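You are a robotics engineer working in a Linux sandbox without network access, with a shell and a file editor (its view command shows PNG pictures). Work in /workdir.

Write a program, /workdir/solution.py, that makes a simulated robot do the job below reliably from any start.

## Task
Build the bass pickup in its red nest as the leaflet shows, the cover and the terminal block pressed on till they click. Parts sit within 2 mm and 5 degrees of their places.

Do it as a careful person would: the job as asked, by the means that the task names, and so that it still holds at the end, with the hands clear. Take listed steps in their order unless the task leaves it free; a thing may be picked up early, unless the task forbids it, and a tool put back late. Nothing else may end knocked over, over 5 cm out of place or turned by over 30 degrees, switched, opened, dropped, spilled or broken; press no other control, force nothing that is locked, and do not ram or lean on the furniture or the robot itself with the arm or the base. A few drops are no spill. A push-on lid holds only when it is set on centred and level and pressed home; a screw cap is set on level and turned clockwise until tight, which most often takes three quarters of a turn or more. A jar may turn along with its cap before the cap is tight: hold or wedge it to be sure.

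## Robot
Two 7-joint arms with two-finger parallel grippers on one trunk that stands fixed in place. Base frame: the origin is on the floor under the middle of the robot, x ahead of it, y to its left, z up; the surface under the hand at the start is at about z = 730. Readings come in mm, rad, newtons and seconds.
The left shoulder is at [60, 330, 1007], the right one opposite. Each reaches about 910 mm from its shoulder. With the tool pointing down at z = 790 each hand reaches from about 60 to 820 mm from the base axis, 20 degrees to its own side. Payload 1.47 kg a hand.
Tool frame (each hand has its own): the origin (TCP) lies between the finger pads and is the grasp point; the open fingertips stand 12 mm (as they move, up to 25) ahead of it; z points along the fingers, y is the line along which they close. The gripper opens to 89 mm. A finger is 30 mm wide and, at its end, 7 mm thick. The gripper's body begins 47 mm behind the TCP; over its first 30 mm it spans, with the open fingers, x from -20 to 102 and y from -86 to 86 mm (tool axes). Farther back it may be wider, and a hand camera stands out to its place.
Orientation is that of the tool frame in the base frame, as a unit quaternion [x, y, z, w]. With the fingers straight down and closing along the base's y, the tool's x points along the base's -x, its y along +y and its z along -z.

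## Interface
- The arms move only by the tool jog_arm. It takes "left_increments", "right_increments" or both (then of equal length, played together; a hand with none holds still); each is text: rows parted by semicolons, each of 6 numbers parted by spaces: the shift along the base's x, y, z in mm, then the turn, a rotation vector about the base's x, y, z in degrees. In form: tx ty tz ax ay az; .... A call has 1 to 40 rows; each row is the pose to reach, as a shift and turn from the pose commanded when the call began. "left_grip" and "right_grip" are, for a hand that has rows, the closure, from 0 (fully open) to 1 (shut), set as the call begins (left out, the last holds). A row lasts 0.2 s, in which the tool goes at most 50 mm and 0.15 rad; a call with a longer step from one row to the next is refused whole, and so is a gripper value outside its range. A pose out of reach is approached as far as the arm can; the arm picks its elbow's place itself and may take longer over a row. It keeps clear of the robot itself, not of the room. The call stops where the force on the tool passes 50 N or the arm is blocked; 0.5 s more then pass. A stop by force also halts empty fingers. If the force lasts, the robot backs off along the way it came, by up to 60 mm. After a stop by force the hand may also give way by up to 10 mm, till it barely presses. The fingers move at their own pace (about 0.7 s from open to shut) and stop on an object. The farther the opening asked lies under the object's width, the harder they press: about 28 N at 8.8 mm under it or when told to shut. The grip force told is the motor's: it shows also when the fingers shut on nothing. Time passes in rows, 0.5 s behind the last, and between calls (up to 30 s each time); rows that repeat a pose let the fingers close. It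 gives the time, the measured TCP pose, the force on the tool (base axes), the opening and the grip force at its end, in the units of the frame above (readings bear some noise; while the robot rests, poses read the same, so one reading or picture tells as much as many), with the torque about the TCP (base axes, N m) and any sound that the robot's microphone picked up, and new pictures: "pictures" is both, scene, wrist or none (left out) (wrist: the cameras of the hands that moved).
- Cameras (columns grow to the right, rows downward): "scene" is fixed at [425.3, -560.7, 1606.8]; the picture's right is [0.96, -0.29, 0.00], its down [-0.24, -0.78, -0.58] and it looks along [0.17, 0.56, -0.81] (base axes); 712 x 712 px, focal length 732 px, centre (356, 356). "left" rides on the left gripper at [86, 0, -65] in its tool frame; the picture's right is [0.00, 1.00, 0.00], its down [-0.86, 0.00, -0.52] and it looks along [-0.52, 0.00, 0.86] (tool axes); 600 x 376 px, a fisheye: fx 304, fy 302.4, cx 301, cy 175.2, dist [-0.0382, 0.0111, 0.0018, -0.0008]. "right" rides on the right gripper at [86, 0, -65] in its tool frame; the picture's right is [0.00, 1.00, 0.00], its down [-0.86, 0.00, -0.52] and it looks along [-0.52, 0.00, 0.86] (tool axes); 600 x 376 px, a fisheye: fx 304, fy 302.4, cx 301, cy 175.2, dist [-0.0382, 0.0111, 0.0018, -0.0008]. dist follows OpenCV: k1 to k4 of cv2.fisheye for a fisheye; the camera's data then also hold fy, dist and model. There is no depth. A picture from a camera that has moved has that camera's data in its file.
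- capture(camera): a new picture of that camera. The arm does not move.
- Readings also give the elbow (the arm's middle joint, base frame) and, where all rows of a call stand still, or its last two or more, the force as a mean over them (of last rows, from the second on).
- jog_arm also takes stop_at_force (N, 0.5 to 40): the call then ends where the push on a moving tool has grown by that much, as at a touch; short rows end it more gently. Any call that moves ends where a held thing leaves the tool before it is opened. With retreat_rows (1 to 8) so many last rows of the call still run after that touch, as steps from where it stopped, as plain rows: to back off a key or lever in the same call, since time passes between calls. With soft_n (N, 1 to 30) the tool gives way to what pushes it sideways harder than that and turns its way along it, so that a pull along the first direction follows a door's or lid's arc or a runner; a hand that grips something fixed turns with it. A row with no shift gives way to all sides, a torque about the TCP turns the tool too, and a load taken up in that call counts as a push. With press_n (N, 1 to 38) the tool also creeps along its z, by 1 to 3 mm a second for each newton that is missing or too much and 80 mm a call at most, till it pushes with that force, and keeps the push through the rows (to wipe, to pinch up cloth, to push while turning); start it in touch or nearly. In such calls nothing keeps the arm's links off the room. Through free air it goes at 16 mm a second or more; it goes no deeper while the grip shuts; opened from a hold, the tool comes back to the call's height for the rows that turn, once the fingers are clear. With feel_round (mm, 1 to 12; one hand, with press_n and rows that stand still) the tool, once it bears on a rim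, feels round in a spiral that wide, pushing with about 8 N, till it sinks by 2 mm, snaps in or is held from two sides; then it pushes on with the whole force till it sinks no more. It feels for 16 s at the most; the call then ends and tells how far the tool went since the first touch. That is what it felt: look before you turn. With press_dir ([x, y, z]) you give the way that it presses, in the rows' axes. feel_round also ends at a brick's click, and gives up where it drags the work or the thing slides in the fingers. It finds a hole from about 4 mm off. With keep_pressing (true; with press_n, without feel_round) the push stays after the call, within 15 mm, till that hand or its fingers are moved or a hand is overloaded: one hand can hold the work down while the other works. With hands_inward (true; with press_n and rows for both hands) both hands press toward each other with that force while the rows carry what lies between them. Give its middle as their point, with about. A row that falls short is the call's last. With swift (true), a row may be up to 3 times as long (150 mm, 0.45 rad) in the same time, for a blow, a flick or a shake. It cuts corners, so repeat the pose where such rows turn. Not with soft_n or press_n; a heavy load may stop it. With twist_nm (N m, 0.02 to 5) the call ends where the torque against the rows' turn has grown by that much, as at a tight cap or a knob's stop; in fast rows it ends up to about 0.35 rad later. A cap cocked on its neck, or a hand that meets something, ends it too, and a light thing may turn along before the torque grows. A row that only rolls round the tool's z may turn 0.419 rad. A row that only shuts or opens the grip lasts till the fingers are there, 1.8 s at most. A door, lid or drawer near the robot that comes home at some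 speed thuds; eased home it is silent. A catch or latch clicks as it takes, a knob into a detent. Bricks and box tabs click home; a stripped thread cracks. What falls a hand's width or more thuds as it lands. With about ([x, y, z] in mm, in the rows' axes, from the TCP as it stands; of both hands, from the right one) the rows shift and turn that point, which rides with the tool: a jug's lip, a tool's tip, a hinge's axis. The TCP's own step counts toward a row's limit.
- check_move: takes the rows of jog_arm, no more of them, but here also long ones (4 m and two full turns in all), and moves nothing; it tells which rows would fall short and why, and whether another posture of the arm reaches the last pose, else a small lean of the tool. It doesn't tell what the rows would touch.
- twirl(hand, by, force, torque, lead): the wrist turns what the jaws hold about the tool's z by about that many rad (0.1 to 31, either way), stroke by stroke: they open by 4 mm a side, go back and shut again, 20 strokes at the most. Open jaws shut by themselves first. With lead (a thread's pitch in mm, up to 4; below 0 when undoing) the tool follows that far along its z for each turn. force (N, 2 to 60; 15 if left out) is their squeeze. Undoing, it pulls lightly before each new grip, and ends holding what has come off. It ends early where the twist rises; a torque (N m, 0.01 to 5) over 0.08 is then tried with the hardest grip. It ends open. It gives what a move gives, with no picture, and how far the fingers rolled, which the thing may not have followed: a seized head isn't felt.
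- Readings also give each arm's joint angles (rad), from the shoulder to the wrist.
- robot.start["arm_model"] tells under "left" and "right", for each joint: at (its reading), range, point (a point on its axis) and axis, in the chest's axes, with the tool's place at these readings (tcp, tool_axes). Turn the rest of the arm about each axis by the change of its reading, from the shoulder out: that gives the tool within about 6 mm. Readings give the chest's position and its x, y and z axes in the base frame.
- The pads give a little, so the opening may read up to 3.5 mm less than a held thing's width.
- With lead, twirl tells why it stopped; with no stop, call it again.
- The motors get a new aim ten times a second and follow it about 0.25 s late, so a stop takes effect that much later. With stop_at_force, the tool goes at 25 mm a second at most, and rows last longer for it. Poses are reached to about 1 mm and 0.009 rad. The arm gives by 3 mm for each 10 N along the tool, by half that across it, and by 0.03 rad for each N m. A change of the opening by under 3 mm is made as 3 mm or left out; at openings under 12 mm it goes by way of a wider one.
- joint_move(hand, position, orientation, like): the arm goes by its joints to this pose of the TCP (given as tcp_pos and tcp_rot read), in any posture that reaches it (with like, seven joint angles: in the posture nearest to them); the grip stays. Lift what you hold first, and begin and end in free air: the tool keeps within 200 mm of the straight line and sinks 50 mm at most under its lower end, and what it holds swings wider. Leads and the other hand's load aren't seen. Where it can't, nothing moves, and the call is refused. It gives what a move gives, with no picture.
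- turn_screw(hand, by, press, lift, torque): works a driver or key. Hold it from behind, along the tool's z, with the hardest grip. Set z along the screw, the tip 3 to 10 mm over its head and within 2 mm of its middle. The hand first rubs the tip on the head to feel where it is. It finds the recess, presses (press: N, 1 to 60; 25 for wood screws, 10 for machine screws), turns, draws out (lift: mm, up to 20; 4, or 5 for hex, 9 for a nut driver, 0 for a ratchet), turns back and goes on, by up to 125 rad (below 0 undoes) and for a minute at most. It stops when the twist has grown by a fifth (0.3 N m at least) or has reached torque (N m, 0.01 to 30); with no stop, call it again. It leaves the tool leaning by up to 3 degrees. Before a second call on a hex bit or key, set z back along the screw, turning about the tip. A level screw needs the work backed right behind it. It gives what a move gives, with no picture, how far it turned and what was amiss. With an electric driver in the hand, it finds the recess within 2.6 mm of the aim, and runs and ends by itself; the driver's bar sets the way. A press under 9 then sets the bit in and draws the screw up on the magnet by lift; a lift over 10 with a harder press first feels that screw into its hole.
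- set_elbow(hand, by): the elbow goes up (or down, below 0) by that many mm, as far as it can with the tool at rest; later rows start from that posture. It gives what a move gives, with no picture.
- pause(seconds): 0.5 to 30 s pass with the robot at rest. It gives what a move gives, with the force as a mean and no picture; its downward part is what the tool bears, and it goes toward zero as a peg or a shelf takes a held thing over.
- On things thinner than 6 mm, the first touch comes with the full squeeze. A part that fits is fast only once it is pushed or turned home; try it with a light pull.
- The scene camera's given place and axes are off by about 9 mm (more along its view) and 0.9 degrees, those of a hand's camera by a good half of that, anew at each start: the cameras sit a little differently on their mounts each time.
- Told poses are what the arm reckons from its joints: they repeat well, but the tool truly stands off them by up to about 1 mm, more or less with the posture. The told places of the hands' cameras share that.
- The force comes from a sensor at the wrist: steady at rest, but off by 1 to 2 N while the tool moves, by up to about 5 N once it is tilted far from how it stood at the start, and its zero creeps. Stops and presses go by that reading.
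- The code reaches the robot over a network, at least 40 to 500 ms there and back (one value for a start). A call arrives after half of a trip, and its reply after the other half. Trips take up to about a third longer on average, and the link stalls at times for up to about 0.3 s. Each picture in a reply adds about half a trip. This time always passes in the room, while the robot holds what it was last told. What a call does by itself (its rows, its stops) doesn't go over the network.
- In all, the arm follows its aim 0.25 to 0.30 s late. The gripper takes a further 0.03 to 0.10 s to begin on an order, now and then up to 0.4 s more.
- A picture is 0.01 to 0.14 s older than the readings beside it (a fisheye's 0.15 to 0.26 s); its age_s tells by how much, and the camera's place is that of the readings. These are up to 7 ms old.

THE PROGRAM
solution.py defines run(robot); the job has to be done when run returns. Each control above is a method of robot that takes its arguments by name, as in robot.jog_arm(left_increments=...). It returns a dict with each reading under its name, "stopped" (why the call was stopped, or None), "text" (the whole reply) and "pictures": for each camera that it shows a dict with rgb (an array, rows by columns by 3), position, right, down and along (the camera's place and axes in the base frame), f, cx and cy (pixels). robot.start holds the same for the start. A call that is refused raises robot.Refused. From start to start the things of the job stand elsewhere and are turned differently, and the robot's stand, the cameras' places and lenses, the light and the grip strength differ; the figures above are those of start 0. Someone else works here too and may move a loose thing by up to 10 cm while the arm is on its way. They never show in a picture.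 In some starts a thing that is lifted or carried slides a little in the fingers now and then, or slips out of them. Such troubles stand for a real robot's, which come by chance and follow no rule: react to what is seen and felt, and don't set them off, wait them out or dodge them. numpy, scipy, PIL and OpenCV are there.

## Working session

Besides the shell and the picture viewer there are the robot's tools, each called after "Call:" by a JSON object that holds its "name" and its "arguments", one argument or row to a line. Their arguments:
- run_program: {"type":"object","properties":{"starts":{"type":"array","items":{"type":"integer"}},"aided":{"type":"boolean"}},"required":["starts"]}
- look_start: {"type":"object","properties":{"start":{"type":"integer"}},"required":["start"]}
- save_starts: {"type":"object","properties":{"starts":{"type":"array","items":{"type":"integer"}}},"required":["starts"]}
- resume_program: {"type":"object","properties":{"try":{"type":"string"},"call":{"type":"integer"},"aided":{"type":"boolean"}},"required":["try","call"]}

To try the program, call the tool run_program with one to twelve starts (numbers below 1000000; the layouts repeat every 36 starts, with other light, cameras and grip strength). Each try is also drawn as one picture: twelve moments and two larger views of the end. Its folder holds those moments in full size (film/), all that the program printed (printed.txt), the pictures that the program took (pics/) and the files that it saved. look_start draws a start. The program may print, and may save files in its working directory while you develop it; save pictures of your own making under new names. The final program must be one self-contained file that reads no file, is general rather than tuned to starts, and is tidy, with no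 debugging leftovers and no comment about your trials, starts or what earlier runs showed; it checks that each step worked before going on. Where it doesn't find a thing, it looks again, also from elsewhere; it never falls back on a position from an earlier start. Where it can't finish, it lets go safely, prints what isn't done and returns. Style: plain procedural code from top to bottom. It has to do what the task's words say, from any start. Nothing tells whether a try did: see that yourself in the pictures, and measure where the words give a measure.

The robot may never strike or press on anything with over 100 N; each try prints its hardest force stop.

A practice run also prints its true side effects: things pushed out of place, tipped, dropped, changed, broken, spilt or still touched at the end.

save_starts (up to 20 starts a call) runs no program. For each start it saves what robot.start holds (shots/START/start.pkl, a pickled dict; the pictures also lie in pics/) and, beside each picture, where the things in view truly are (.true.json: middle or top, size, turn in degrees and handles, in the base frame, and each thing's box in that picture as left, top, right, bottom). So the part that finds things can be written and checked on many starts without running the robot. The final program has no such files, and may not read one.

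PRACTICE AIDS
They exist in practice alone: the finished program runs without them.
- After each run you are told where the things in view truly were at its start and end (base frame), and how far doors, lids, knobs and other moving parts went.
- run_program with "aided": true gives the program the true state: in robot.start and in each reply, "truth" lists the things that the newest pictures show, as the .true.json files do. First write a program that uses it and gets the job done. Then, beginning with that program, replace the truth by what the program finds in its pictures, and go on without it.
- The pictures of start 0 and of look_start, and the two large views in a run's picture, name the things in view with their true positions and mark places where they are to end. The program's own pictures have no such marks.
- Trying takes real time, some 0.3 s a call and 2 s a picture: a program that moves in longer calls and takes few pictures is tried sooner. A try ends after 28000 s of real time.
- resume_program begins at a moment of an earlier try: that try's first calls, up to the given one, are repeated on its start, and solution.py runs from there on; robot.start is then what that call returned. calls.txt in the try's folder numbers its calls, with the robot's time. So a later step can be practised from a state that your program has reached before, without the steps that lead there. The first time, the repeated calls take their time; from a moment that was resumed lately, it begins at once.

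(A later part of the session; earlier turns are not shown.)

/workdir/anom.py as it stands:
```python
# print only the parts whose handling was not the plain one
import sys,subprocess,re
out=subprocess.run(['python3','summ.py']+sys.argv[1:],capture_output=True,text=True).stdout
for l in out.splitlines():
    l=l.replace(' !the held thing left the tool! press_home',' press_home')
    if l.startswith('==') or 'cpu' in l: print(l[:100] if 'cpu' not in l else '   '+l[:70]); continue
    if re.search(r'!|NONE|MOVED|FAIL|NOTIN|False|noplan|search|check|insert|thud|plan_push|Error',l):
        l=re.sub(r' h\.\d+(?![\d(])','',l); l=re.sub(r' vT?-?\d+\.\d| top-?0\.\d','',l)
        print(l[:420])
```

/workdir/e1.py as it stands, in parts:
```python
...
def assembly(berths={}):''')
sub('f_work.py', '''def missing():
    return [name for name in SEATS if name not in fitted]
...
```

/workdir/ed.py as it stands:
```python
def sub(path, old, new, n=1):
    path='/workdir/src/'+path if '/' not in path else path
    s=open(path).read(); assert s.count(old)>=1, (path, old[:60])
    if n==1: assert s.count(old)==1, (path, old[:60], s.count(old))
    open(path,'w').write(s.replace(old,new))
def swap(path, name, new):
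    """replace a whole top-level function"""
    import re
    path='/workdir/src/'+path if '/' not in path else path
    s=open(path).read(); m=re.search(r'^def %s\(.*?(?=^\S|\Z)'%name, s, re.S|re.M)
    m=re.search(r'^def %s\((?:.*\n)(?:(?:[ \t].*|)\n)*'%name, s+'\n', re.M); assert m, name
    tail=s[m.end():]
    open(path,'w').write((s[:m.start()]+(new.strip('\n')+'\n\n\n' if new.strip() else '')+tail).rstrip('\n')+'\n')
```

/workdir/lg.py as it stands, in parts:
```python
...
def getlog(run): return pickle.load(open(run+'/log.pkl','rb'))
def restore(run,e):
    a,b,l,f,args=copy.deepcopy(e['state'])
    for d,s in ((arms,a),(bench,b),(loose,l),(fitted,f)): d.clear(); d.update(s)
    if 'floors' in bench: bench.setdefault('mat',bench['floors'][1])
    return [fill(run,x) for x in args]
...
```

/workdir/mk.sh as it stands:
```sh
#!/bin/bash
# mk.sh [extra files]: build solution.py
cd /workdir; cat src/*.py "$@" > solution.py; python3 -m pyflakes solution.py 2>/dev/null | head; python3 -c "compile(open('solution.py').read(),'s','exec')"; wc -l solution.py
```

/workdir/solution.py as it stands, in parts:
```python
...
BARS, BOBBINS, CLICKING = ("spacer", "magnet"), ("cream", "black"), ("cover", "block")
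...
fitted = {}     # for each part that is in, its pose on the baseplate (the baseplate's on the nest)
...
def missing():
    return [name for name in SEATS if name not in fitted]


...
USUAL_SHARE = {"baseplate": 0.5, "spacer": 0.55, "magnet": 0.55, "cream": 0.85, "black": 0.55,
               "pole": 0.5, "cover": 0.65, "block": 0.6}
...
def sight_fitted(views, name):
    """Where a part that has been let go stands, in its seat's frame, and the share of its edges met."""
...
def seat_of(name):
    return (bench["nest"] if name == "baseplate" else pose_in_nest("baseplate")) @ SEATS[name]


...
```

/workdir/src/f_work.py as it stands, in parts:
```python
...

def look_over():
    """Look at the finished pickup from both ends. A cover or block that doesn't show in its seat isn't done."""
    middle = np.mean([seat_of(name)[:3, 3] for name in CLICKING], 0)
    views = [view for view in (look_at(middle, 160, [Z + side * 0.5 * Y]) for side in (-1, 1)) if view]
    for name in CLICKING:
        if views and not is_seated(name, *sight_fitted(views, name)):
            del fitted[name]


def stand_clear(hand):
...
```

Call:
{"name": "run_program", "arguments": {
  "starts": [1042,1043,1044,1045,1046,1047,1049,1050,1051,1052,1053,1070]
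}}

```text
start 1042: the program ran to its end; ended at 716 s after 297 calls; force stops 0; side effects: none; picture: runs/046_start1042/film.png
truly, at the start (base frame, mm): pickup baseplate middle [601.0, 332.0, 755.0], turned 67.0 degrees; bar magnet middle [677.0, 215.0, 751.0], turned -90.0 degrees; maple spacer middle [667.0, 315.0, 751.0], turned -90.0 degrees; maple spacer middle [707.0, 315.0, 751.0], turned -90.0 degrees; black coil bobbin middle [515.0, 121.0, 744.0], turned -29.0 degrees; cream coil bobbin middle [878.0, 279.0, 746.0], turned -153.0 degrees; pole piece middle [779.0, 107.0, 751.0], turned -153.0 degrees; pole piece middle [493.0, -119.0, 741.0], turned 105.0 degrees; pole piece middle [779.0, -95.0, 751.0], turned -39.0 degrees; pole piece middle [653.0, -330.0, 751.0], turned -142.0 degrees; pole piece middle [748.0, 132.0, 751.0], turned -69.0 degrees; pole piece middle [662.0, -232.0, 751.0], turned 150.0 degrees; pole piece middle [606.0, -188.0, 751.0], turned 175.0 degrees; pole piece middle [781.0, -291.0, 751.0], turned -45.0 degrees; pickup cover middle [568.0, -90.0, 750.0], turned -160.0 degrees; terminal block middle [608.0, -238.0, 746.0], turned -132.0 degrees
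truly, at the end (base frame, mm): pickup baseplate middle [702.0, 23.0, 772.0], turned -90.0 degrees; black coil bobbin middle [691.0, 33.0, 778.0], turned 90.0 degrees; cream coil bobbin middle [714.0, 33.0, 778.0], turned 90.0 degrees; pole piece middle [691.0, 61.0, 778.0], turned -147.0 degrees; pole piece middle [691.0, 4.0, 779.0], turned 135.0 degrees; pole piece middle [714.0, 23.0, 778.0], turned -16.0 degrees; pole piece middle [714.0, 42.0, 778.0], turned 101.0 degrees; pole piece middle [714.0, 4.0, 778.0], turned 0.0 degrees; pole piece middle [691.0, 23.0, 778.0], turned 134.0 degrees; pole piece middle [714.0, 61.0, 778.0], turned 149.0 degrees; pole piece middle [691.0, 42.0, 778.0], turned -20.0 degrees; pickup cover middle [702.0, 33.0, 777.0], turned 90.0 degrees; terminal block middle [702.0, -31.0, 775.0], turned -90.0 degrees
The pickup is built.

start 1043: the program ran to its end; ended at 770 s after 286 calls; force stops 0; side effects: none; picture: runs/046_start1043/film.png
truly, at the start (base frame, mm): pickup baseplate middle [526.0, 133.0, 758.0], turned -113.0 degrees; bar magnet middle [627.0, 65.0, 751.0], turned -90.0 degrees; maple spacer middle [617.0, 165.0, 751.0], turned -90.0 degrees; maple spacer middle [657.0, 165.0, 751.0], turned -90.0 degrees; black coil bobbin middle [718.0, 227.0, 746.0], turned 109.0 degrees; cream coil bobbin middle [864.0, 111.0, 746.0], turned 1.0 degrees; pole piece middle [666.0, -279.0, 751.0], turned 125.0 degrees; pole piece middle [724.0, -514.0, 751.0], turned -77.0 degrees; pole piece middle [650.0, -241.0, 751.0], turned 174.0 degrees; pole piece middle [497.0, -351.0, 751.0], turned 158.0 degrees; pole piece middle [605.0, -290.0, 751.0], turned -102.0 degrees; pole piece middle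 [602.0, -391.0, 751.0], turned -2.0 degrees; pole piece middle [749.0, -427.0, 751.0], turned -22.0 degrees; pole piece middle [645.0, -499.0, 751.0], turned -90.0 degrees; pickup cover middle [479.0, -252.0, 750.0], turned -38.0 degrees; terminal block middle [505.0, -441.0, 746.0], turned -96.0 degrees
truly, at the end (base frame, mm): pickup baseplate middle [653.0, -127.0, 772.0], turned -90.0 degrees; black coil bobbin middle [642.0, -116.0, 778.0], turned 90.0 degrees; cream coil bobbin middle [664.0, -117.0, 778.0], turned -90.0 degrees; pole piece middle [641.0, -88.0, 778.0], turned -66.0 degrees; pole piece middle [642.0, -145.0, 779.0], turned 135.0 degrees; pole piece middle [664.0, -107.0, 778.0], turned -100.0 degrees; pole piece middle [641.0, -126.0, 779.0], turned 163.0 degrees; pole piece middle [664.0, -88.0, 778.0], turned -84.0 degrees; pole piece middle [664.0, -126.0, 778.0], turned -3.0 degrees; pole piece middle [664.0, -145.0, 778.0], turned 161.0 degrees; pole piece middle [642.0, -107.0, 778.0], turned -105.0 degrees; pickup cover middle [653.0, -117.0, 777.0], turned 89.0 degrees; terminal block middle [653.0, -181.0, 775.0], turned -90.0 degrees
The pickup is built.

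start 1044: the program ran to its end; ended at 667 s after 301 calls; force stops 0; side effects: none; picture: runs/046_start1044/film.png
truly, at the start (base frame, mm): pickup baseplate middle [575.0, 33.0, 750.0], turned -71.0 degrees; bar magnet middle [677.0, 115.0, 751.0], turned -90.0 degrees; maple spacer middle [667.0, 215.0, 751.0], turned -90.0 degrees; maple spacer middle [707.0, 215.0, 751.0], turned -90.0 degrees; black coil bobbin middle [575.0, 257.0, 746.0], turned 57.0 degrees; cream coil bobbin middle [860.0, 243.0, 746.0], turned -26.0 degrees; pole piece middle [540.0, -84.0, 751.0], turned -145.0 degrees; pole piece middle [770.0, -225.0, 751.0], turned -108.0 degrees; pole piece middle [794.0, -367.0, 751.0], turned 1.0 degrees; pole piece middle [508.0, -161.0, 741.0], turned 106.0 degrees; pole piece middle [615.0, -81.0, 751.0], turned -19.0 degrees; pole piece middle [521.0, -187.0, 741.0], turned -69.0 degrees; pole piece middle [717.0, -233.0, 751.0], turned -95.0 degrees; pole piece middle [770.0, -345.0, 751.0], turned 78.0 degrees; pickup cover middle [541.0, -313.0, 750.0], turned 99.0 degrees; terminal block middle [666.0, -254.0, 746.0], turned -23.0 degrees
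truly, at the end (base frame, mm): pickup baseplate middle [703.0, -76.0, 772.0], turned -90.0 degrees; black coil bobbin middle [692.0, -66.0, 778.0], turned 90.0 degrees; cream coil bobbin middle [714.0, -67.0, 778.0], turned -90.0 degrees; pole piece middle [691.0, -57.0, 778.0], turned -75.0 degrees; pole piece middle [715.0, -57.0, 778.0], turned -37.0 degrees; pole piece middle [715.0, -95.0, 778.0], turned 62.0 degrees; pole piece middle [691.0, -95.0, 779.0], turned 135.0 degrees; pole piece middle [715.0, -38.0, 778.0], turned -179.0 degrees; pole piece middle [691.0, -76.0, 778.0], turned -74.0 degrees; pole piece middle [715.0, -76.0, 778.0], turned -117.0 degrees; pole piece middle [691.0, -38.0, 778.0], turned 30.0 degrees; pickup cover middle [703.0, -66.0, 777.0], turned 90.0 degrees; terminal block middle [703.0, -130.0, 775.0], turned -91.0 degrees
The pickup is built.

start 1045: the program ran to its end; ended at 644 s after 283 calls; force stops 0; side effects: none; picture: runs/046_start1045/film.png
truly, at the start (base frame, mm): pickup baseplate middle [457.0, 234.0, 748.0], turned 57.0 degrees; bar magnet middle [627.0, 265.0, 751.0], turned -90.0 degrees; maple spacer middle [617.0, 365.0, 751.0], turned -90.0 degrees; maple spacer middle [657.0, 365.0, 751.0], turned -90.0 degrees; black coil bobbin middle [703.0, 445.0, 746.0], turned -94.0 degrees; cream coil bobbin middle [805.0, 379.0, 746.0], turned -179.0 degrees; pole piece middle [631.0, -40.0, 751.0], turned 41.0 degrees; pole piece middle [721.0, -12.0, 751.0], turned -112.0 degrees; pole piece middle [509.0, 0.0, 751.0], turned -156.0 degrees; pole piece middle [548.0, 84.0, 751.0], turned -47.0 degrees; pole piece middle [662.0, -47.0, 751.0], turned 150.0 degrees; pole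 piece middle [588.0, -154.0, 751.0], turned 8.0 degrees; pole piece middle [667.0, -288.0, 751.0], turned 141.0 degrees; pole piece middle [749.0, -246.0, 751.0], turned 132.0 degrees; pickup cover middle [528.0, -229.0, 750.0], turned 65.0 degrees; terminal block middle [715.0, -111.0, 746.0], turned 177.0 degrees
truly, at the end (base frame, mm): pickup baseplate middle [652.0, 73.0, 772.0], turned -90.0 degrees; black coil bobbin middle [641.0, 82.0, 778.0], turned -90.0 degrees; cream coil bobbin middle [664.0, 83.0, 778.0], turned 90.0 degrees; pole piece middle [664.0, 111.0, 778.0], turned -34.0 degrees; pole piece middle [641.0, 111.0, 778.0], turned -168.0 degrees; pole piece middle [641.0, 92.0, 778.0], turned -165.0 degrees; pole piece middle [641.0, 73.0, 778.0], turned -43.0 degrees; pole piece middle [664.0, 93.0, 778.0], turned -102.0 degrees; pole piece middle [664.0, 73.0, 778.0], turned -15.0 degrees; pole piece middle [664.0, 54.0, 778.0], turned 72.0 degrees; pole piece middle [641.0, 54.0, 779.0], turned -137.0 degrees; pickup cover middle [652.0, 83.0, 777.0], turned 91.0 degrees; terminal block middle [652.0, 19.0, 775.0], turned -89.0 degrees
The pickup is built.

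start 1046: the program ran to its end; ended at 726 s after 288 calls; force stops 0; side effects: none; picture: runs/046_start1046/film.png
truly, at the start (base frame, mm): pickup baseplate middle [459.0, -40.0, 747.0], turned 85.0 degrees; bar magnet middle [627.0, 215.0, 751.0], turned -90.0 degrees; maple spacer middle [617.0, 315.0, 751.0], turned -90.0 degrees; maple spacer middle [657.0, 315.0, 751.0], turned -90.0 degrees; black coil bobbin middle [506.0, 213.0, 746.0], turned -71.0 degrees; cream coil bobbin middle [782.0, 344.0, 746.0], turned -176.0 degrees; pole piece middle [741.0, -128.0, 751.0], turned -11.0 degrees; pole piece middle [553.0, -5.0, 751.0], turned -26.0 degrees; pole piece middle [669.0, -112.0, 751.0], turned -110.0 degrees; pole piece middle [749.0, -7.0, 751.0], turned -173.0 degrees; pole piece middle [466.0, 123.0, 735.0], turned 84.0 degrees; pole piece middle [717.0, -145.0, 751.0], turned -43.0 degrees; pole piece middle [706.0, -361.0, 751.0], turned -171.0 degrees; pole piece middle [754.0, -284.0, 751.0], turned 41.0 degrees; pickup cover middle [469.0, -202.0, 748.0], turned -115.0 degrees; terminal block middle [529.0, 68.0, 746.0], turned -112.0 degrees
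truly, at the end (base frame, mm): pickup baseplate middle [653.0, 24.0, 772.0], turned -90.0 degrees; black coil bobbin middle [642.0, 34.0, 778.0], turned -90.0 degrees; cream coil bobbin middle [665.0, 34.0, 778.0], turned 90.0 degrees; pole piece middle [665.0, 24.0, 778.0], turned 60.0 degrees; pole piece middle [664.0, 44.0, 778.0], turned -23.0 degrees; pole piece middle [665.0, 62.0, 778.0], turned 120.0 degrees; pole piece middle [664.0, 6.0, 778.0], turned -108.0 degrees; pole piece middle [642.0, 5.0, 779.0], turned -135.0 degrees; pole piece middle [641.0, 24.0, 779.0], turned -43.0 degrees; pole piece middle [641.0, 62.0, 778.0], turned 120.0 degrees; pole piece middle [642.0, 43.0, 778.0], turned 85.0 degrees; pickup cover middle [653.0, 34.0, 777.0], turned -90.0 degrees; terminal block middle [653.0, -30.0, 775.0], turned 90.0 degrees
The pickup is built.

start 1047: the program ran to its end; ended at 730 s after 295 calls; force stops 0; side effects: none; picture: runs/046_start1047/film.png
truly, at the start (base frame, mm): pickup baseplate middle [467.0, 150.0, 748.0], turned 83.0 degrees; bar magnet middle [627.0, 165.0, 751.0], turned -90.0 degrees; maple spacer middle [617.0, 265.0, 751.0], turned -90.0 degrees; maple spacer middle [657.0, 265.0, 751.0], turned -90.0 degrees; black coil bobbin middle [713.0, 141.0, 746.0], turned -168.0 degrees; cream coil bobbin middle [810.0, 302.0, 746.0], turned 36.0 degrees; pole piece middle [549.0, -254.0, 751.0], turned 31.0 degrees; pole piece middle [703.0, -138.0, 751.0], turned 149.0 degrees; pole piece middle [624.0, -426.0, 751.0], turned 158.0 degrees; pole piece middle [668.0, -332.0, 751.0], turned -105.0 degrees; pole piece middle [516.0, -60.0, 751.0], turned -147.0 degrees; pole piece middle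 [756.0, -266.0, 751.0], turned 17.0 degrees; pole piece middle [754.0, -78.0, 751.0], turned 129.0 degrees; pole piece middle [492.0, -211.0, 751.0], turned -39.0 degrees; pickup cover middle [444.0, -128.0, 745.0], turned 66.0 degrees; terminal block middle [569.0, 0.0, 746.0], turned 162.0 degrees
truly, at the end (base frame, mm): pickup baseplate middle [653.0, -26.0, 772.0], turned -90.0 degrees; pole piece middle [664.0, -7.0, 778.0], turned 31.0 degrees; pole piece middle [664.0, 12.0, 778.0], turned -92.0 degrees; pole piece middle [642.0, -45.0, 778.0], turned -165.0 degrees; pole piece middle [642.0, -7.0, 778.0], turned -45.0 degrees; pole piece middle [665.0, -45.0, 778.0], turned -117.0 degrees; pole piece middle [642.0, 12.0, 778.0], turned -75.0 degrees; pole piece middle [664.0, -26.0, 778.0], turned -165.0 degrees; pole piece middle [642.0, -26.0, 778.0], turned -43.0 degrees; pickup cover middle [653.0, -16.0, 777.0], turned 90.0 degrees; terminal block middle [653.0, -80.0, 775.0], turned -90.0 degrees
The pickup is built.

start 1049: the program ran to its end; ended at 648 s after 291 calls; force stops 0; side effects: none; picture: runs/046_start1049/film.png
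truly, at the start (base frame, mm): pickup baseplate middle [583.0, 344.0, 750.0], turned -17.0 degrees; bar magnet middle [677.0, 215.0, 751.0], turned -90.0 degrees; maple spacer middle [667.0, 315.0, 751.0], turned -90.0 degrees; maple spacer middle [707.0, 315.0, 751.0], turned -90.0 degrees; black coil bobbin middle [745.0, 207.0, 746.0], turned 90.0 degrees; cream coil bobbin middle [815.0, 70.0, 746.0], turned -114.0 degrees; pole piece middle [644.0, -94.0, 751.0], turned 0.0 degrees; pole piece middle [502.0, -126.0, 741.0], turned 37.0 degrees; pole piece middle [634.0, 47.0, 751.0], turned -143.0 degrees; pole piece middle [580.0, -273.0, 751.0], turned 73.0 degrees; pole piece middle [601.0, -82.0, 751.0], turned 174.0 degrees; pole piece middle [545.0, -137.0, 751.0], turned 78.0 degrees; pole piece middle [738.0, -366.0, 751.0], turned 110.0 degrees; pole piece middle [602.0, -244.0, 751.0], turned 83.0 degrees; pickup cover middle [509.0, -30.0, 747.0], turned -140.0 degrees; terminal block middle [607.0, -309.0, 746.0], turned 65.0 degrees
truly, at the end (base frame, mm): pickup baseplate middle [703.0, 23.0, 772.0], turned -90.0 degrees; black coil bobbin middle [691.0, 34.0, 778.0], turned 90.0 degrees; cream coil bobbin middle [714.0, 33.0, 778.0], turned -90.0 degrees; pole piece middle [715.0, 43.0, 778.0], turned -15.0 degrees; pole piece middle [691.0, 5.0, 779.0], turned 72.0 degrees; pole piece middle [715.0, 62.0, 778.0], turned -119.0 degrees; pole piece middle [714.0, 5.0, 778.0], turned -60.0 degrees; pole piece middle [714.0, 24.0, 778.0], turned -175.0 degrees; pole piece middle [691.0, 24.0, 778.0], turned 68.0 degrees; pole piece middle [691.0, 62.0, 778.0], turned 114.0 degrees; pole piece middle [692.0, 43.0, 778.0], turned 123.0 degrees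; pickup cover middle [703.0, 33.0, 777.0], turned -90.0 degrees
The pickup is built.

start 1050: the program ran to its end; ended at 726 s after 297 calls; force stops 0; side effects: none; picture: runs/046_start1050/film.png
truly, at the start (base frame, mm): pickup baseplate middle [593.0, 355.0, 750.0], turned 11.0 degrees; bar magnet middle [627.0, 165.0, 751.0], turned -90.0 degrees; maple spacer middle [617.0, 265.0, 751.0], turned -90.0 degrees; maple spacer middle [657.0, 265.0, 751.0], turned -90.0 degrees; black coil bobbin middle [547.0, 178.0, 746.0], turned 148.0 degrees; cream coil bobbin middle [767.0, 15.0, 746.0], turned 80.0 degrees; pole piece middle [661.0, -142.0, 751.0], turned -124.0 degrees; pole piece middle [586.0, -79.0, 751.0], turned -122.0 degrees; pole piece middle [495.0, -155.0, 751.0], turned 146.0 degrees; pole piece middle [606.0, -217.0, 751.0], turned 75.0 degrees; pole piece middle [623.0, -343.0, 751.0], turned 86.0 degrees; pole piece middle [752.0, -83.0, 751.0], turned 9.0 degrees; pole piece middle [585.0, -30.0, 751.0], turned -165.0 degrees; pole piece middle [670.0, -234.0, 751.0], turned -179.0 degrees; pickup cover middle [455.0, -54.0, 747.0], turned -54.0 degrees; terminal block middle [751.0, -115.0, 746.0], turned -48.0 degrees
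truly, at the end (base frame, mm): pickup baseplate middle [653.0, -26.0, 772.0], turned -90.0 degrees; black coil bobbin middle [641.0, -16.0, 778.0], turned 90.0 degrees; cream coil bobbin middle [665.0, -16.0, 778.0], turned 90.0 degrees; pole piece middle [665.0, 12.0, 778.0], turned 171.0 degrees; pole piece middle [665.0, -7.0, 778.0], turned -34.0 degrees; pole piece middle [641.0, -45.0, 778.0], turned 173.0 degrees; pole piece middle [665.0, -45.0, 778.0], turned 74.0 degrees; pole piece middle [641.0, -7.0, 778.0], turned 166.0 degrees; pole piece middle [641.0, 12.0, 778.0], turned -28.0 degrees; pole piece middle [665.0, -26.0, 778.0], turned -166.0 degrees; pole piece middle [641.0, -26.0, 778.0], turned -178.0 degrees; pickup cover middle [653.0, -16.0, 777.0], turned -90.0 degrees; terminal block middle [653.0, -80.0, 775.0], turned 91.0 degrees
The pickup is built.

start 1051: the program ran to its end; ended at 835 s after 328 calls; force stops 0; side effects: none; picture: runs/046_start1051/film.png
truly, at the start (base frame, mm): pickup baseplate middle [439.0, 167.0, 746.0], turned 6.0 degrees; bar magnet middle [627.0, 265.0, 751.0], turned -90.0 degrees; maple spacer middle [617.0, 365.0, 751.0], turned -90.0 degrees; maple spacer middle [657.0, 365.0, 751.0], turned -90.0 degrees; black coil bobbin middle [714.0, 253.0, 746.0], turned 98.0 degrees; cream coil bobbin middle [767.0, 19.0, 746.0], turned 107.0 degrees; pole piece middle [741.0, -141.0, 751.0], turned -138.0 degrees; pole piece middle [491.0, -69.0, 751.0], turned 105.0 degrees; pole piece middle [715.0, -186.0, 751.0], turned -70.0 degrees; pole piece middle [568.0, 3.0, 751.0], turned 131.0 degrees; pole piece middle [461.0, -97.0, 735.0], turned 90.0 degrees; pole piece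 middle [593.0, -179.0, 751.0], turned -171.0 degrees; pole piece middle [527.0, -33.0, 751.0], turned -145.0 degrees; pole piece middle [546.0, -216.0, 751.0], turned -142.0 degrees; pickup cover middle [560.0, -109.0, 750.0], turned -93.0 degrees; terminal block middle [436.0, -15.0, 736.0], turned 65.0 degrees
truly, at the end (base frame, mm): pickup baseplate middle [652.0, 73.0, 772.0], turned -90.0 degrees; black coil bobbin middle [641.0, 83.0, 778.0], turned 90.0 degrees; cream coil bobbin middle [664.0, 83.0, 778.0], turned 90.0 degrees; pole piece middle [664.0, 54.0, 778.0], turned -104.0 degrees; pole piece middle [641.0, 73.0, 778.0], turned 60.0 degrees; pole piece middle [641.0, 92.0, 778.0], turned -136.0 degrees; pole piece middle [664.0, 93.0, 778.0], turned -139.0 degrees; pole piece middle [641.0, 54.0, 779.0], turned -164.0 degrees; pole piece middle [641.0, 111.0, 778.0], turned 141.0 degrees; pole piece middle [665.0, 112.0, 778.0], turned 135.0 degrees; pole piece middle [664.0, 74.0, 778.0], turned 108.0 degrees; pickup cover middle [652.0, 83.0, 777.0], turned -90.0 degrees; terminal block middle [652.0, 19.0, 775.0], turned 91.0 degrees
The pickup is built.

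start 1052: the program ran to its end; ended at 781 s after 301 calls; force stops 0; side effects: none; picture: runs/046_start1052/film.png
truly, at the start (base frame, mm): pickup baseplate middle [440.0, 163.0, 747.0], turned -32.0 degrees; bar magnet middle [627.0, 265.0, 751.0], turned -90.0 degrees; maple spacer middle [617.0, 365.0, 751.0], turned -90.0 degrees; maple spacer middle [657.0, 365.0, 751.0], turned -90.0 degrees; black coil bobbin middle [519.0, 295.0, 746.0], turned 166.0 degrees; cream coil bobbin middle [773.0, 310.0, 746.0], turned -90.0 degrees; pole piece middle [679.0, -50.0, 751.0], turned 51.0 degrees; pole piece middle [530.0, 55.0, 751.0], turned 107.0 degrees; pole piece middle [720.0, -212.0, 751.0], turned 149.0 degrees; pole piece middle [464.0, -184.0, 735.0], turned -92.0 degrees; pole piece middle [622.0, -187.0, 751.0], turned -46.0 degrees; pole piece middle [761.0, 55.0, 751.0], turned -151.0 degrees; pole piece middle [731.0, 86.0, 751.0], turned 104.0 degrees; pole piece middle [753.0, -87.0, 751.0], turned 80.0 degrees; pickup cover middle [660.0, -297.0, 750.0], turned 161.0 degrees; terminal block middle [517.0, -112.0, 746.0], turned -23.0 degrees
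truly, at the end (base frame, mm): pickup baseplate middle [652.0, 73.0, 772.0], turned -90.0 degrees; black coil bobbin middle [641.0, 83.0, 778.0], turned 90.0 degrees; cream coil bobbin middle [663.0, 84.0, 778.0], turned 90.0 degrees; pole piece middle [664.0, 112.0, 778.0], turned -74.0 degrees; pole piece middle [664.0, 55.0, 778.0], turned -40.0 degrees; pole piece middle [640.0, 93.0, 778.0], turned -165.0 degrees; pole piece middle [640.0, 54.0, 779.0], turned -16.0 degrees; pole piece middle [640.0, 74.0, 778.0], turned -60.0 degrees; pole piece middle [640.0, 112.0, 778.0], turned -120.0 degrees; pole piece middle [664.0, 74.0, 778.0], turned -14.0 degrees; pole piece middle [664.0, 93.0, 778.0], turned 114.0 degrees; pickup cover middle [652.0, 83.0, 777.0], turned 90.0 degrees; terminal block middle [652.0, 19.0, 775.0], turned 90.0 degrees
The pickup is built.

start 1053: the program ran to its end; ended at 857 s after 316 calls; force stops 0; side effects: none; picture: runs/046_start1053/film.png
truly, at the start (base frame, mm): pickup baseplate middle [504.0, 167.0, 748.0], turned 13.0 degrees; bar magnet middle [677.0, 115.0, 751.0], turned -90.0 degrees; maple spacer middle [667.0, 215.0, 751.0], turned -90.0 degrees; maple spacer middle [707.0, 215.0, 751.0], turned -90.0 degrees; black coil bobbin middle [752.0, 86.0, 746.0], turned -175.0 degrees; cream coil bobbin middle [894.0, 194.0, 746.0], turned 37.0 degrees; pole piece middle [531.0, -28.0, 751.0], turned 168.0 degrees; pole piece middle [589.0, -5.0, 751.0], turned -47.0 degrees; pole piece middle [624.0, -109.0, 751.0], turned -24.0 degrees; pole piece middle [600.0, -213.0, 751.0], turned -128.0 degrees; pole piece middle [668.0, -193.0, 751.0], turned -53.0 degrees; pole piece middle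 [708.0, -187.0, 751.0], turned 50.0 degrees; pole piece middle [547.0, -130.0, 751.0], turned -158.0 degrees; pole piece middle [507.0, -219.0, 741.0], turned 5.0 degrees; pickup cover middle [719.0, -474.0, 750.0], turned 154.0 degrees; terminal block middle [604.0, -75.0, 746.0], turned -36.0 degrees
truly, at the end (base frame, mm): pickup baseplate middle [703.0, -76.0, 772.0], turned -90.0 degrees; black coil bobbin middle [692.0, -66.0, 778.0], turned 90.0 degrees; cream coil bobbin middle [714.0, -67.0, 778.0], turned -90.0 degrees; pole piece middle [692.0, -95.0, 779.0], turned 153.0 degrees; pole piece middle [715.0, -95.0, 778.0], turned -33.0 degrees; pole piece middle [715.0, -57.0, 778.0], turned 49.0 degrees; pole piece middle [715.0, -38.0, 778.0], turned 61.0 degrees; pole piece middle [715.0, -76.0, 778.0], turned -60.0 degrees; pole piece middle [692.0, -38.0, 778.0], turned -107.0 degrees; pole piece middle [692.0, -57.0, 778.0], turned 2.0 degrees; pole piece middle [692.0, -76.0, 778.0], turned 147.0 degrees; pickup cover middle [703.0, -66.0, 777.0], turned -90.0 degrees; terminal block middle [703.0, -130.0, 775.0], turned -90.0 degrees
The pickup is built.

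start 1070: the program ran to its end; ended at 706 s after 288 calls; force stops 0; side effects: none; picture: runs/046_start1070/film.png
truly, at the start (base frame, mm): pickup baseplate middle [560.0, 322.0, 756.0], turned -147.0 degrees; bar magnet middle [677.0, 265.0, 751.0], turned -90.0 degrees; maple spacer middle [667.0, 365.0, 751.0], turned -90.0 degrees; maple spacer middle [707.0, 365.0, 751.0], turned -90.0 degrees; black coil bobbin middle [581.0, 95.0, 746.0], turned -151.0 degrees; cream coil bobbin middle [829.0, 417.0, 746.0], turned -105.0 degrees; pole piece middle [717.0, -111.0, 751.0], turned -172.0 degrees; pole piece middle [558.0, -239.0, 751.0], turned -141.0 degrees; pole piece middle [571.0, -206.0, 751.0], turned -66.0 degrees; pole piece middle [624.0, -191.0, 751.0], turned 76.0 degrees; pole piece middle [712.0, -230.0, 751.0], turned -76.0 degrees; pole piece middle [670.0, -195.0, 751.0], turned 13.0 degrees; pole piece middle [792.0, -21.0, 751.0], turned 179.0 degrees; pole piece middle [688.0, -288.0, 751.0], turned 134.0 degrees; pickup cover middle [758.0, -321.0, 750.0], turned -83.0 degrees; terminal block middle [530.0, -142.0, 746.0], turned -88.0 degrees
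truly, at the end (base frame, mm): pickup baseplate middle [703.0, 74.0, 772.0], turned -90.0 degrees; black coil bobbin middle [691.0, 84.0, 778.0], turned 90.0 degrees; cream coil bobbin middle [714.0, 84.0, 778.0], turned -90.0 degrees; pole piece middle [691.0, 74.0, 779.0], turned -163.0 degrees; pole piece middle [714.0, 74.0, 778.0], turned -147.0 degrees; pole piece middle [714.0, 112.0, 778.0], turned -87.0 degrees; pole piece middle [714.0, 55.0, 778.0], turned 93.0 degrees; pole piece middle [691.0, 93.0, 778.0], turned -32.0 degrees; pole piece middle [691.0, 55.0, 779.0], turned 31.0 degrees; pole piece middle [691.0, 112.0, 778.0], turned 152.0 degrees; pole piece middle [714.0, 93.0, 778.0], turned 14.0 degrees; pickup cover middle [703.0, 84.0, 777.0], turned 90.0 degrees; terminal block middle [703.0, 20.0, 775.0], turned 90.0 degrees
The pickup is built.
```

```bash
cd /workdir; grep -hE "sight_fitted (cover|block)" runs/046_*/log.txt | cut -c1-120; python3 anom.py runs/046_* 2>&1 | grep -vE "cpu" | cut -c1-260 | head -50; cat > endpics.py <<'E'
import cv2,glob,numpy as np,sys
ims=[]
for d in sorted(glob.glob('/workdir/runs/%s_*'%sys.argv[1])):
    f=sorted(glob.glob(d+'/pics/*t.png'))[-2]
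    im=cv2.imread(f); im=(255*(im/255.)**0.75).astype(np.uint8)[:, 60:540]
    im=cv2.resize(im,None,fx=0.85,fy=0.85,interpolation=cv2.INTER_AREA)
    cv2.putText(im,d[-4:],(5,20),0,0.6,(0,255,255),2); ims.append(im)
while len(ims)%4: ims.append(0*ims[0])
cv2.imwrite('/workdir/v/a.png',np.vstack([np.hstack(ims[i:i+4]) for i in range(0,len(ims),4)]))
E
python3 endpics.py 046
```

```text
 710.9 c295 sight_fitted cover #295 [ 0.65  0.02 -0.6  -0.2  -0.3   0.44] 0.62
 710.9 c295 sight_fitted block #295 [-0.2   0.02 -0.01  0.12  2.04 -0.1 ] 0.65
 764.9 c284 sight_fitted cover #284 [ 0.17  0.4  -0.24 -0.14 -0.38 -0.42] 0.54
 764.9 c284 sight_fitted block #284 [-0.49  0.21 -0.28  0.05  2.32 -0.23] 0.64
 662.8 c299 sight_fitted cover #299 [ 0.2   0.3   0.34 -0.39 -0.54  0.1 ] 0.63
 662.8 c299 sight_fitted block #299 [-0.51  0.09 -0.25  0.01  2.87 -0.12] 0.65
 638.8 c281 sight_fitted cover #281 [ 0.01  0.37 -0.17 -0.3  -0.59  0.54] 0.57
 638.8 c281 sight_fitted block #281 [-0.55 -0.25 -0.24  0.    3.36 -0.2 ] 0.68
 720.0 c286 sight_fitted cover #286 [-0.4   1.08 -2.24 -0.33 -0.46  0.49] 0.74
 720.0 c286 sight_fitted block #286 [-0.41  0.38  0.26 -0.24  3.15  0.01] 0.65
 724.2 c293 sight_fitted cover #293 [-0.49 -0.05 -0.51  0.16  0.47 -0.3 ] 0.41
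 724.2 c293 sight_fitted block #293 [-0.46  0.03 -0.3  -0.17  2.78 -0.26] 0.67
 642.6 c289 sight_fitted cover #289 [ 0.    0.1  -0.31  0.01 -0.37 -0.17] 0.59
 642.6 c289 sight_fitted block #289 [-0.38  0.08 -0.5   0.15  3.26 -0.55] 0.65
 720.0 c295 sight_fitted cover #295 [-0.1  -0.2  -0.42 -0.2  -0.07  0.07] 0.62
 720.0 c295 sight_fitted block #295 [-0.23  0.34  0.08 -0.15  2.71 -0.1 ] 0.57
 829.3 c326 sight_fitted cover #326 [-0.02 -0.14 -0.04 -0.22 -0.34  0.13] 0.55
 829.3 c326 sight_fitted block #326 [-0.77  0.16  0.26 -0.05  2.04  0.24] 0.61
 775.1 c299 sight_fitted cover #299 [-0.28 -0.59 -0.51 -0.03 -0.06  0.09] 0.75
 775.1 c299 sight_fitted block #299 [-0.99 -0.24  0.18 -0.31  0.41 -0.15] 0.63
 850.9 c314 sight_fitted cover #314 [-0.2   0.8   0.13 -0.54 -0.14  0.02] 0.55
 850.9 c314 sight_fitted block #314 [-0.47 -0.   -0.39  0.08  3.66 -0.48] 0.55
 701.0 c286 sight_fitted cover #286 [-0.28  0.4  -0.65 -0.49 -0.25  0.21] 0.52
 701.0 c286 sight_fitted block #286 [-0.34 -0.21 -0.21  0.31  2.96 -0.4 ] 0.57
== runs/046_start1042
364 black :  x w0.0 T(l t11 c1.8 FAIL) search_near black True [512.71 109.83 74 x w21.8 T(l t-9 c1.8) feel[-0.8,-1.8,0.0]? in(-0.4,-2.3,3.7/4.9) fit(0.4,0.5,1.7;-0.1,-0.4).43
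== runs/046_start1043
366 cream :  noplan xMOVED noplan x noplan search_near cream True [784.   106.15 74 x w22.1 T(l t20 c4.0) feel[-0.8,0.6,-0.3]? in(-0.8,0.3,-0.6/0.0) fit(0.2,-0.3,0.0;0.1,-1.1).90
== runs/046_start1044
652 block :  x x w22.0 T(r t-22 c16.1 stage) !the held thing left the tool! set_down block False search_near block True [ 631.94 -185.95  x x w22.0 T(r t-22 c11.4 stage) set_down block True x w22.0 T(r t0 c0.5) h.73(3.1,-2.1,0.3) feel[-0.2,0.0,-5.8] HEARD-snap
== runs/046_start1045
== runs/046_start1046
== runs/046_start1047
341 black :  xMOVED search_near black True [722.38 201.63 74 x w22.0 T(l t-0 c1.5) set_down black True insert black bobbin back x w22.0 T(l t-0 c1.5) in(0.4,-0.5,6.6/4.9) fit(0.4,-0.5,0.5;0.1,-0.5).35
== runs/046_start1049
155 spacer 1 :  x w5.6 T(l t7 c3.7) insert spacer 1 lost search_near spacer True [665.73 316.92 7 x w5.6 T(l t7 c3.7) feel[-0.1,-0.3,-2.5] in(0.7,-0.5,-1.2/1.0) fit(0.3,0.4,-0.3;-0.5,0.2).58
== runs/046_start1050
163 spacer 1 :  x topNONE T(l t-0 c1.8 FAIL) search_near spacer True [616.92 265.51 7 x w5.6 T(l t-0 c2.0) feel[0.5,-0.4,0.0] in(0.1,-0.2,-0.5/1.0) fit(0.5,0.1,0.0;-0.3,0.1).57
601 cover :  xMOVED xMOVED x w51.7 T(r t-1 c0.1) h.58(4.4,1.8,3.5) h.58(4.4,1.8,3.5) h.62(4.9,1.9,3.6) in(-0.2,0.1,0.9/0.0) HEARD-snap press_home cover True
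706 block :  x x T(r t48 c20.3 stage FAIL) search_near block True [ 751.09 -114.94  x x w21.9 T(r t48 c24.9 stage) set_down block True x w21.9 T(r t-0 c0.5) in(0.4,0.1,0.6/0.0) HEARD-snap press_home block True
== runs/046_start1051
238 spacer 2 :  x w5.6 !the held thing left the tool! T(l t-0 c1.2) insert spacer 2 lost search_near spacer True [615.87 366.02 7 x w5.6 T(l t-0 c1.2) feel[-0.6,2.1,-1.2]? in(-0.3,2.1,-0.4/1.0) fit(-0.2,0.5,0.6;0.4,-1.1).58
312 magnet :  x w12.1 !the held thing left the tool! T(l t-0 c0.4) insert magnet lost search_near magnet True [625.75 264.7  7 x w12.1 T(l t-0 c0.4) feel[-1.4,0.5,0.1] in(-1.3,0.6,-0.1/0.1) fit(-0.2,-0.2,-0.3;1.3,0.2).69
396 black :  x w22.0 !the held thing left the tool! T(l t-0 c1.5) insert black bobbin lost search_near black True [713.06 252.7  74 x w22.0 T(l t-0 c1.5) in(0.2,-0.1,5.0/4.9) fit(0.7,0.2,0.9;-0.1,-0.5).45
== runs/046_start1052
203 spacer 2 :  x w5.5 T(l t-0 c1.2) feel[0.8,0.6,0.0] feel[-0.2,0.1,0.1] NOTIN(0.3,0.4,1.4/1.0) feel[0.3,1.5,-1.5] in(0.7,1.7,-0.1/1.0) fit(-0.5,0.6,1.1;0.2,-1.8).49 fit(-0.1,0.1,0.3;-0.1,0.1).52
== runs/046_start1053
118 baseplate :  MAP xMOVED search_near baseplate True [453.1  169.6 x w54.0 T(r t-0 c0.4) in(-0.1,-0.1,-0.1/0.0) fit(0.5,-0.1,-0.0;0.0,-0.6).56
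387 cream :  x w23.2 T(l t33 c23.9 stage) !the held thing left the tool! set_down cream False search_near cream True [763.77 138.02 74 x w21.9 T(l t26 c6.8) feel[0.0,1.0,0.0] in(0.0,1.2,-0.3/0.0) fit(-0.5,-0.3,-0.4;0.0,-0.7).95
841 block :  x x w21.9 T(r t-22 c11.1 stage) set_down block True x w21.9 T(r t0 c0.5) !the held thing left the tool! insert block lost search_near block True [ 578.19   50.26  x w21.9 T(r t0 c0.5) h.69(-3.1,-2.2,-0.1) in(-0.1,0.5,1.3/0.0) HEARD-snap press_home
== runs/046_start1070
296 cream :  x w22.1 T(l t26 c13.5 stage) set_down cream True xMOVED search_near cream True [580.07  -0.38 75 x w22.1 T(l t1 c0.5) in(0.3,-0.2,0.3/0.0) fit(0.4,0.1,-0.3;-0.3,-0.8).93
348 black :  xMOVED search_near black True [608.77  21.68 74 x w22.1 T(l t-0 c1.5) in(0.3,-0.3,4.7/4.9) fit(0.7,-0.1,0.7;-0.0,-0.5).43
693 block :  x xMOVED noplan xMOVED x w22.1 T(r t-22 c11.1 stage) set_down block True x w22.1 T(l t7 c1.7) h.66(3.4,-2.3,-0.1) h.66(3.4,-2.3,-0.1) h.69(4.2,-3.3,-0.1) h.67(3.4,-2.3,-0.2) feel[0.4,3.4,-6.8] HEARD-snap in(0.7,2.9,-2.9/0.0)
```

View /workdir/v/a.png

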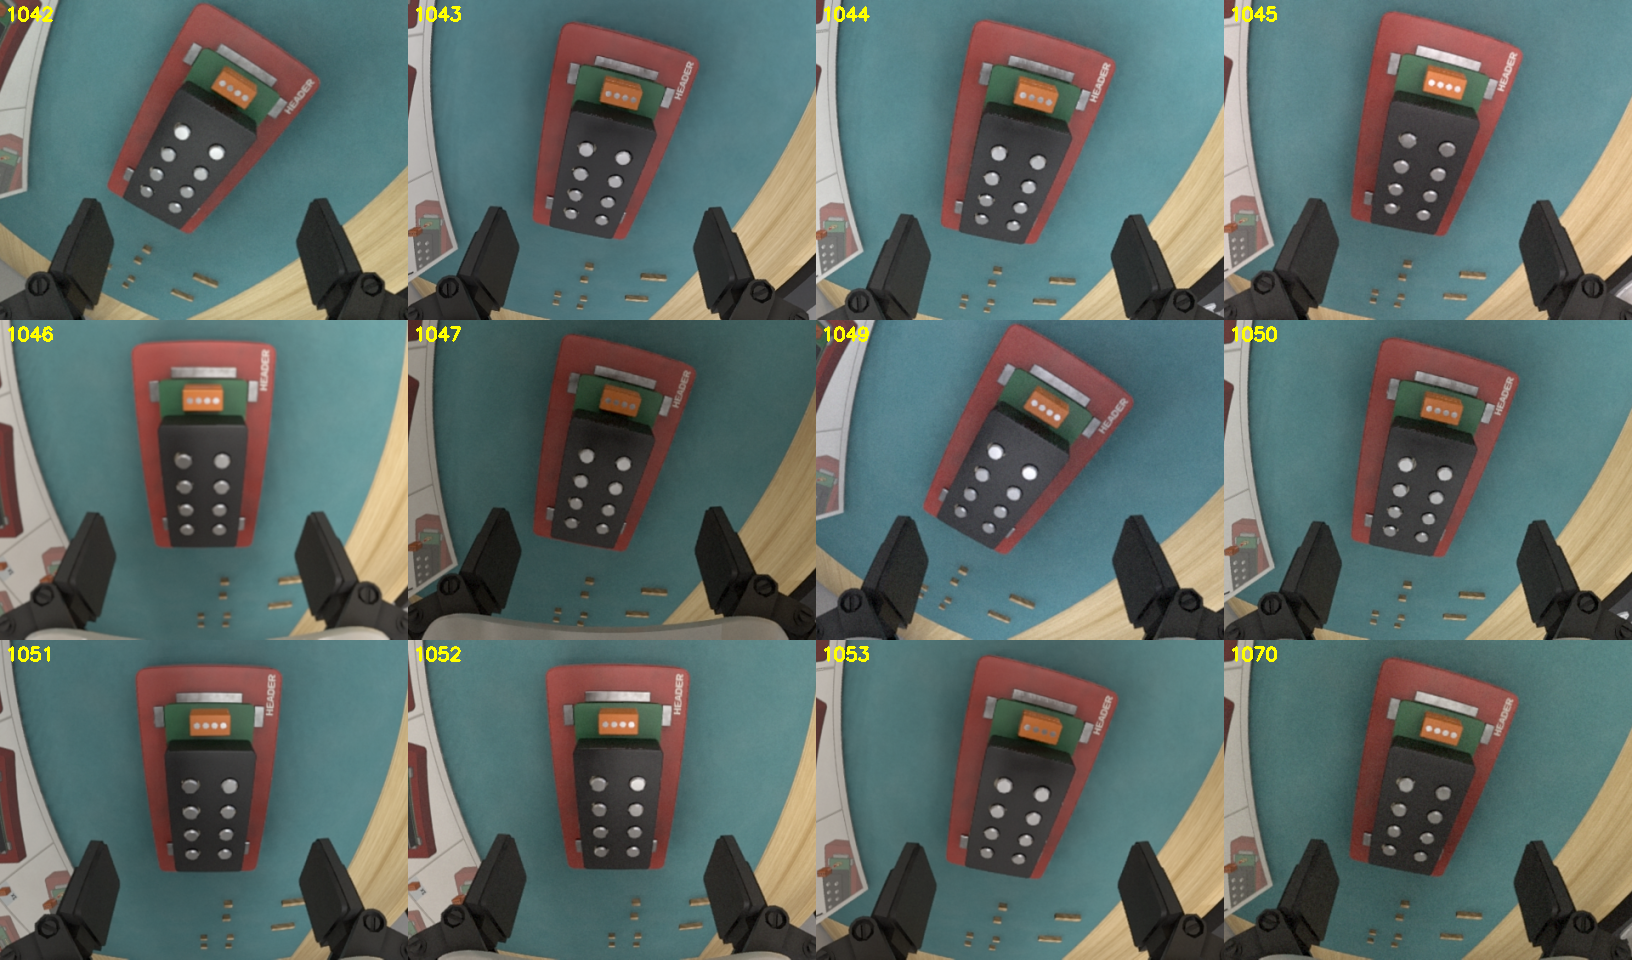

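```bash
cd /workdir && python3 - <<'E'
from ed import *
swap('f_work.py','look_over','''def look_over():
    """Look at the finished pickup from both ends. A cover or block that shows over 2 mm off its seat isn't done."""
    middle = np.mean([seat_of(name)[:3, 3] for name in CLICKING], 0)
    views = [view for view in (look_at(middle, 160, [Z + side * 0.5 * Y]) for side in (-1, 1)) if view]
    for name in CLICKING if views else ():
        offset, share = sight_fitted(views, name)
        if share < 0.5 * USUAL_SHARE[name] or max(np.hypot(*offset[:2, 3]), offset[2, 3]) > 2:
            del fitted[name]
''')
E
./mk.sh; awk 'length>120' solution.py; sed -n 1,30p solution.py; tail -48 solution.py; grep -nE "open\(|pickle|truth|imwrite|start [0-9]|layout|trial|debug|TODO|print\(" solution.py
python3 - <<'E'
import ast,re
src=open('/workdir/solution.py').read(); t=ast.parse(src)
names=[n.name for n in t.body if isinstance(n,ast.FunctionDef)]
for n in t.body:
    if isinstance(n,ast.Assign):
        for x in ast.walk(n.targets[0]):
            if isinstance(x,ast.Name): names.append(x.id)
    if isinstance(n,(ast.Import,ast.ImportFrom)): names+=[(a.asname or a.name) for a in n.names]
print('unused:',[n for n in set(names) if len(re.findall(r'\b'+n+r'\b',src))<2], 'duplicates:', {n for n in names if names.count(n)>1})
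# replay the last look on logged views
exec(open('/workdir/lg2.py').read())
for d in sorted(glob.glob('/workdir/runs/046_*'))[:5]:
    e=[e for e in getlog(d) if e['fn']=='sight_fitted'][-2]; a=restore(d,e); it=iter(a[0])
    look_at=lambda *x,**k: next(it)
    look_over(); print(d[-4:], missing())
E
```

```text
2152 solution.py
from itertools import product

import cv2
import numpy as np
from scipy import ndimage
from scipy.spatial.transform import Rotation

X, Y, Z = np.eye(3)


# ---------------------------------------------------------------- frames (4 x 4, mm)

def frame(place=(0, 0, 0), axes=None):
    pose = np.eye(4)
    pose[:3, 3] = place
    if axes is not None:
        pose[:3, :3] = axes
    return pose


def turn(axis, degrees):
    return frame(axes=cv2.Rodrigues(np.asarray(axis, float) * np.radians(degrees))[0])


def shift(x=0.0, y=0.0, z=0.0):
    return frame((x, y, z))


def inverse(pose):
    return frame(-pose[:3, :3].T @ pose[:3, 3], pose[:3, :3].T)
            if kind in CLICKING or np.linalg.norm(place[:2] - seat_of(name)[:2, 3]) > 5:
                search_near(kind, place)
            elif check(name):
                return True
        elif outcome == "in":
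            if kind in CLICKING and (session["clicks"] > clicks or press_home(name)):
                fitted[name] = SEATS[name]
                return True
            if check(name):
                return True
        elif aside:
            return True
    return False


def look_over():
    """Look at the finished pickup from both ends. A cover or block that shows over 2 mm off its seat isn't done."""
    middle = np.mean([seat_of(name)[:3, 3] for name in CLICKING], 0)
    views = [view for view in (look_at(middle, 160, [Z + side * 0.5 * Y]) for side in (-1, 1)) if view]
    for name in CLICKING if views else ():
        offset, share = sight_fitted(views, name)
        if share < 0.5 * USUAL_SHARE[name] or max(np.hypot(*offset[:2, 3]), offset[2, 3]) > 2:
            del fitted[name]


def stand_clear(hand):
    """Put down whatever a hand still holds, and take the hand away from the work."""
    if arms[hand]["squeeze"] > 8 and arms[hand]["width"] > 2:
        lower(hand, raised(aim(hand), TABLE - aim(hand)[2, 3]), 3)
        set_opening(hand, arms[hand]["width"] + 8)
        rise(hand, 32)
    park(hand)


def run(robot):
    try:
        get_ready(robot)
        if survey_bench():
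            for _ in range(len(SEATS) + 4):
                if not missing() or not install(missing()[0]):
                    break
        if not missing():
            look_over()
    except (robot.Refused, RuntimeError) as trouble:
        print("Had to stop:", trouble)
    if "hand" in session:
        stand_clear(session["hand"])
    print("Not done: " + ", ".join(missing()) if missing() else "The pickup is built.")
555:        print(f"The {hand} arm keeps its posture:", refusal)
777:        trials = [numbers] + [numbers + 1e-3 * np.eye(len(spread))[k] for k in free]
779:                                           for item, model in zip(scene(trial), models)]) for trial in trials])
804:        trial = pose @ nudge(six)
805:        return [(view, model, back @ trial, hiding) for view, back, hiding in zip(views, backs, boxes)]
914:    numbers, _ = solve(lambda trial: scene(trial, body), [0] * 6 + [9, 9, 0, 4], (16, 12, 8, 5, 3), "red", numbers)
920:    numbers, share = best_of(solve(lambda trial: scene(trial, EDGES["nest"]), [4, 4, 7, 0.6, 0.6, 0.6, 9, 9, 3, 4],
2149:        print("Had to stop:", trouble)
2152:    print("Not done: " + ", ".join(missing()) if missing() else "The pickup is built.")
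unused: [] duplicates: {'SOLIDS', 'OUTLINES', 'EDGES'}
1042 []
1043 []
1044 []
1045 []
1046 []
```

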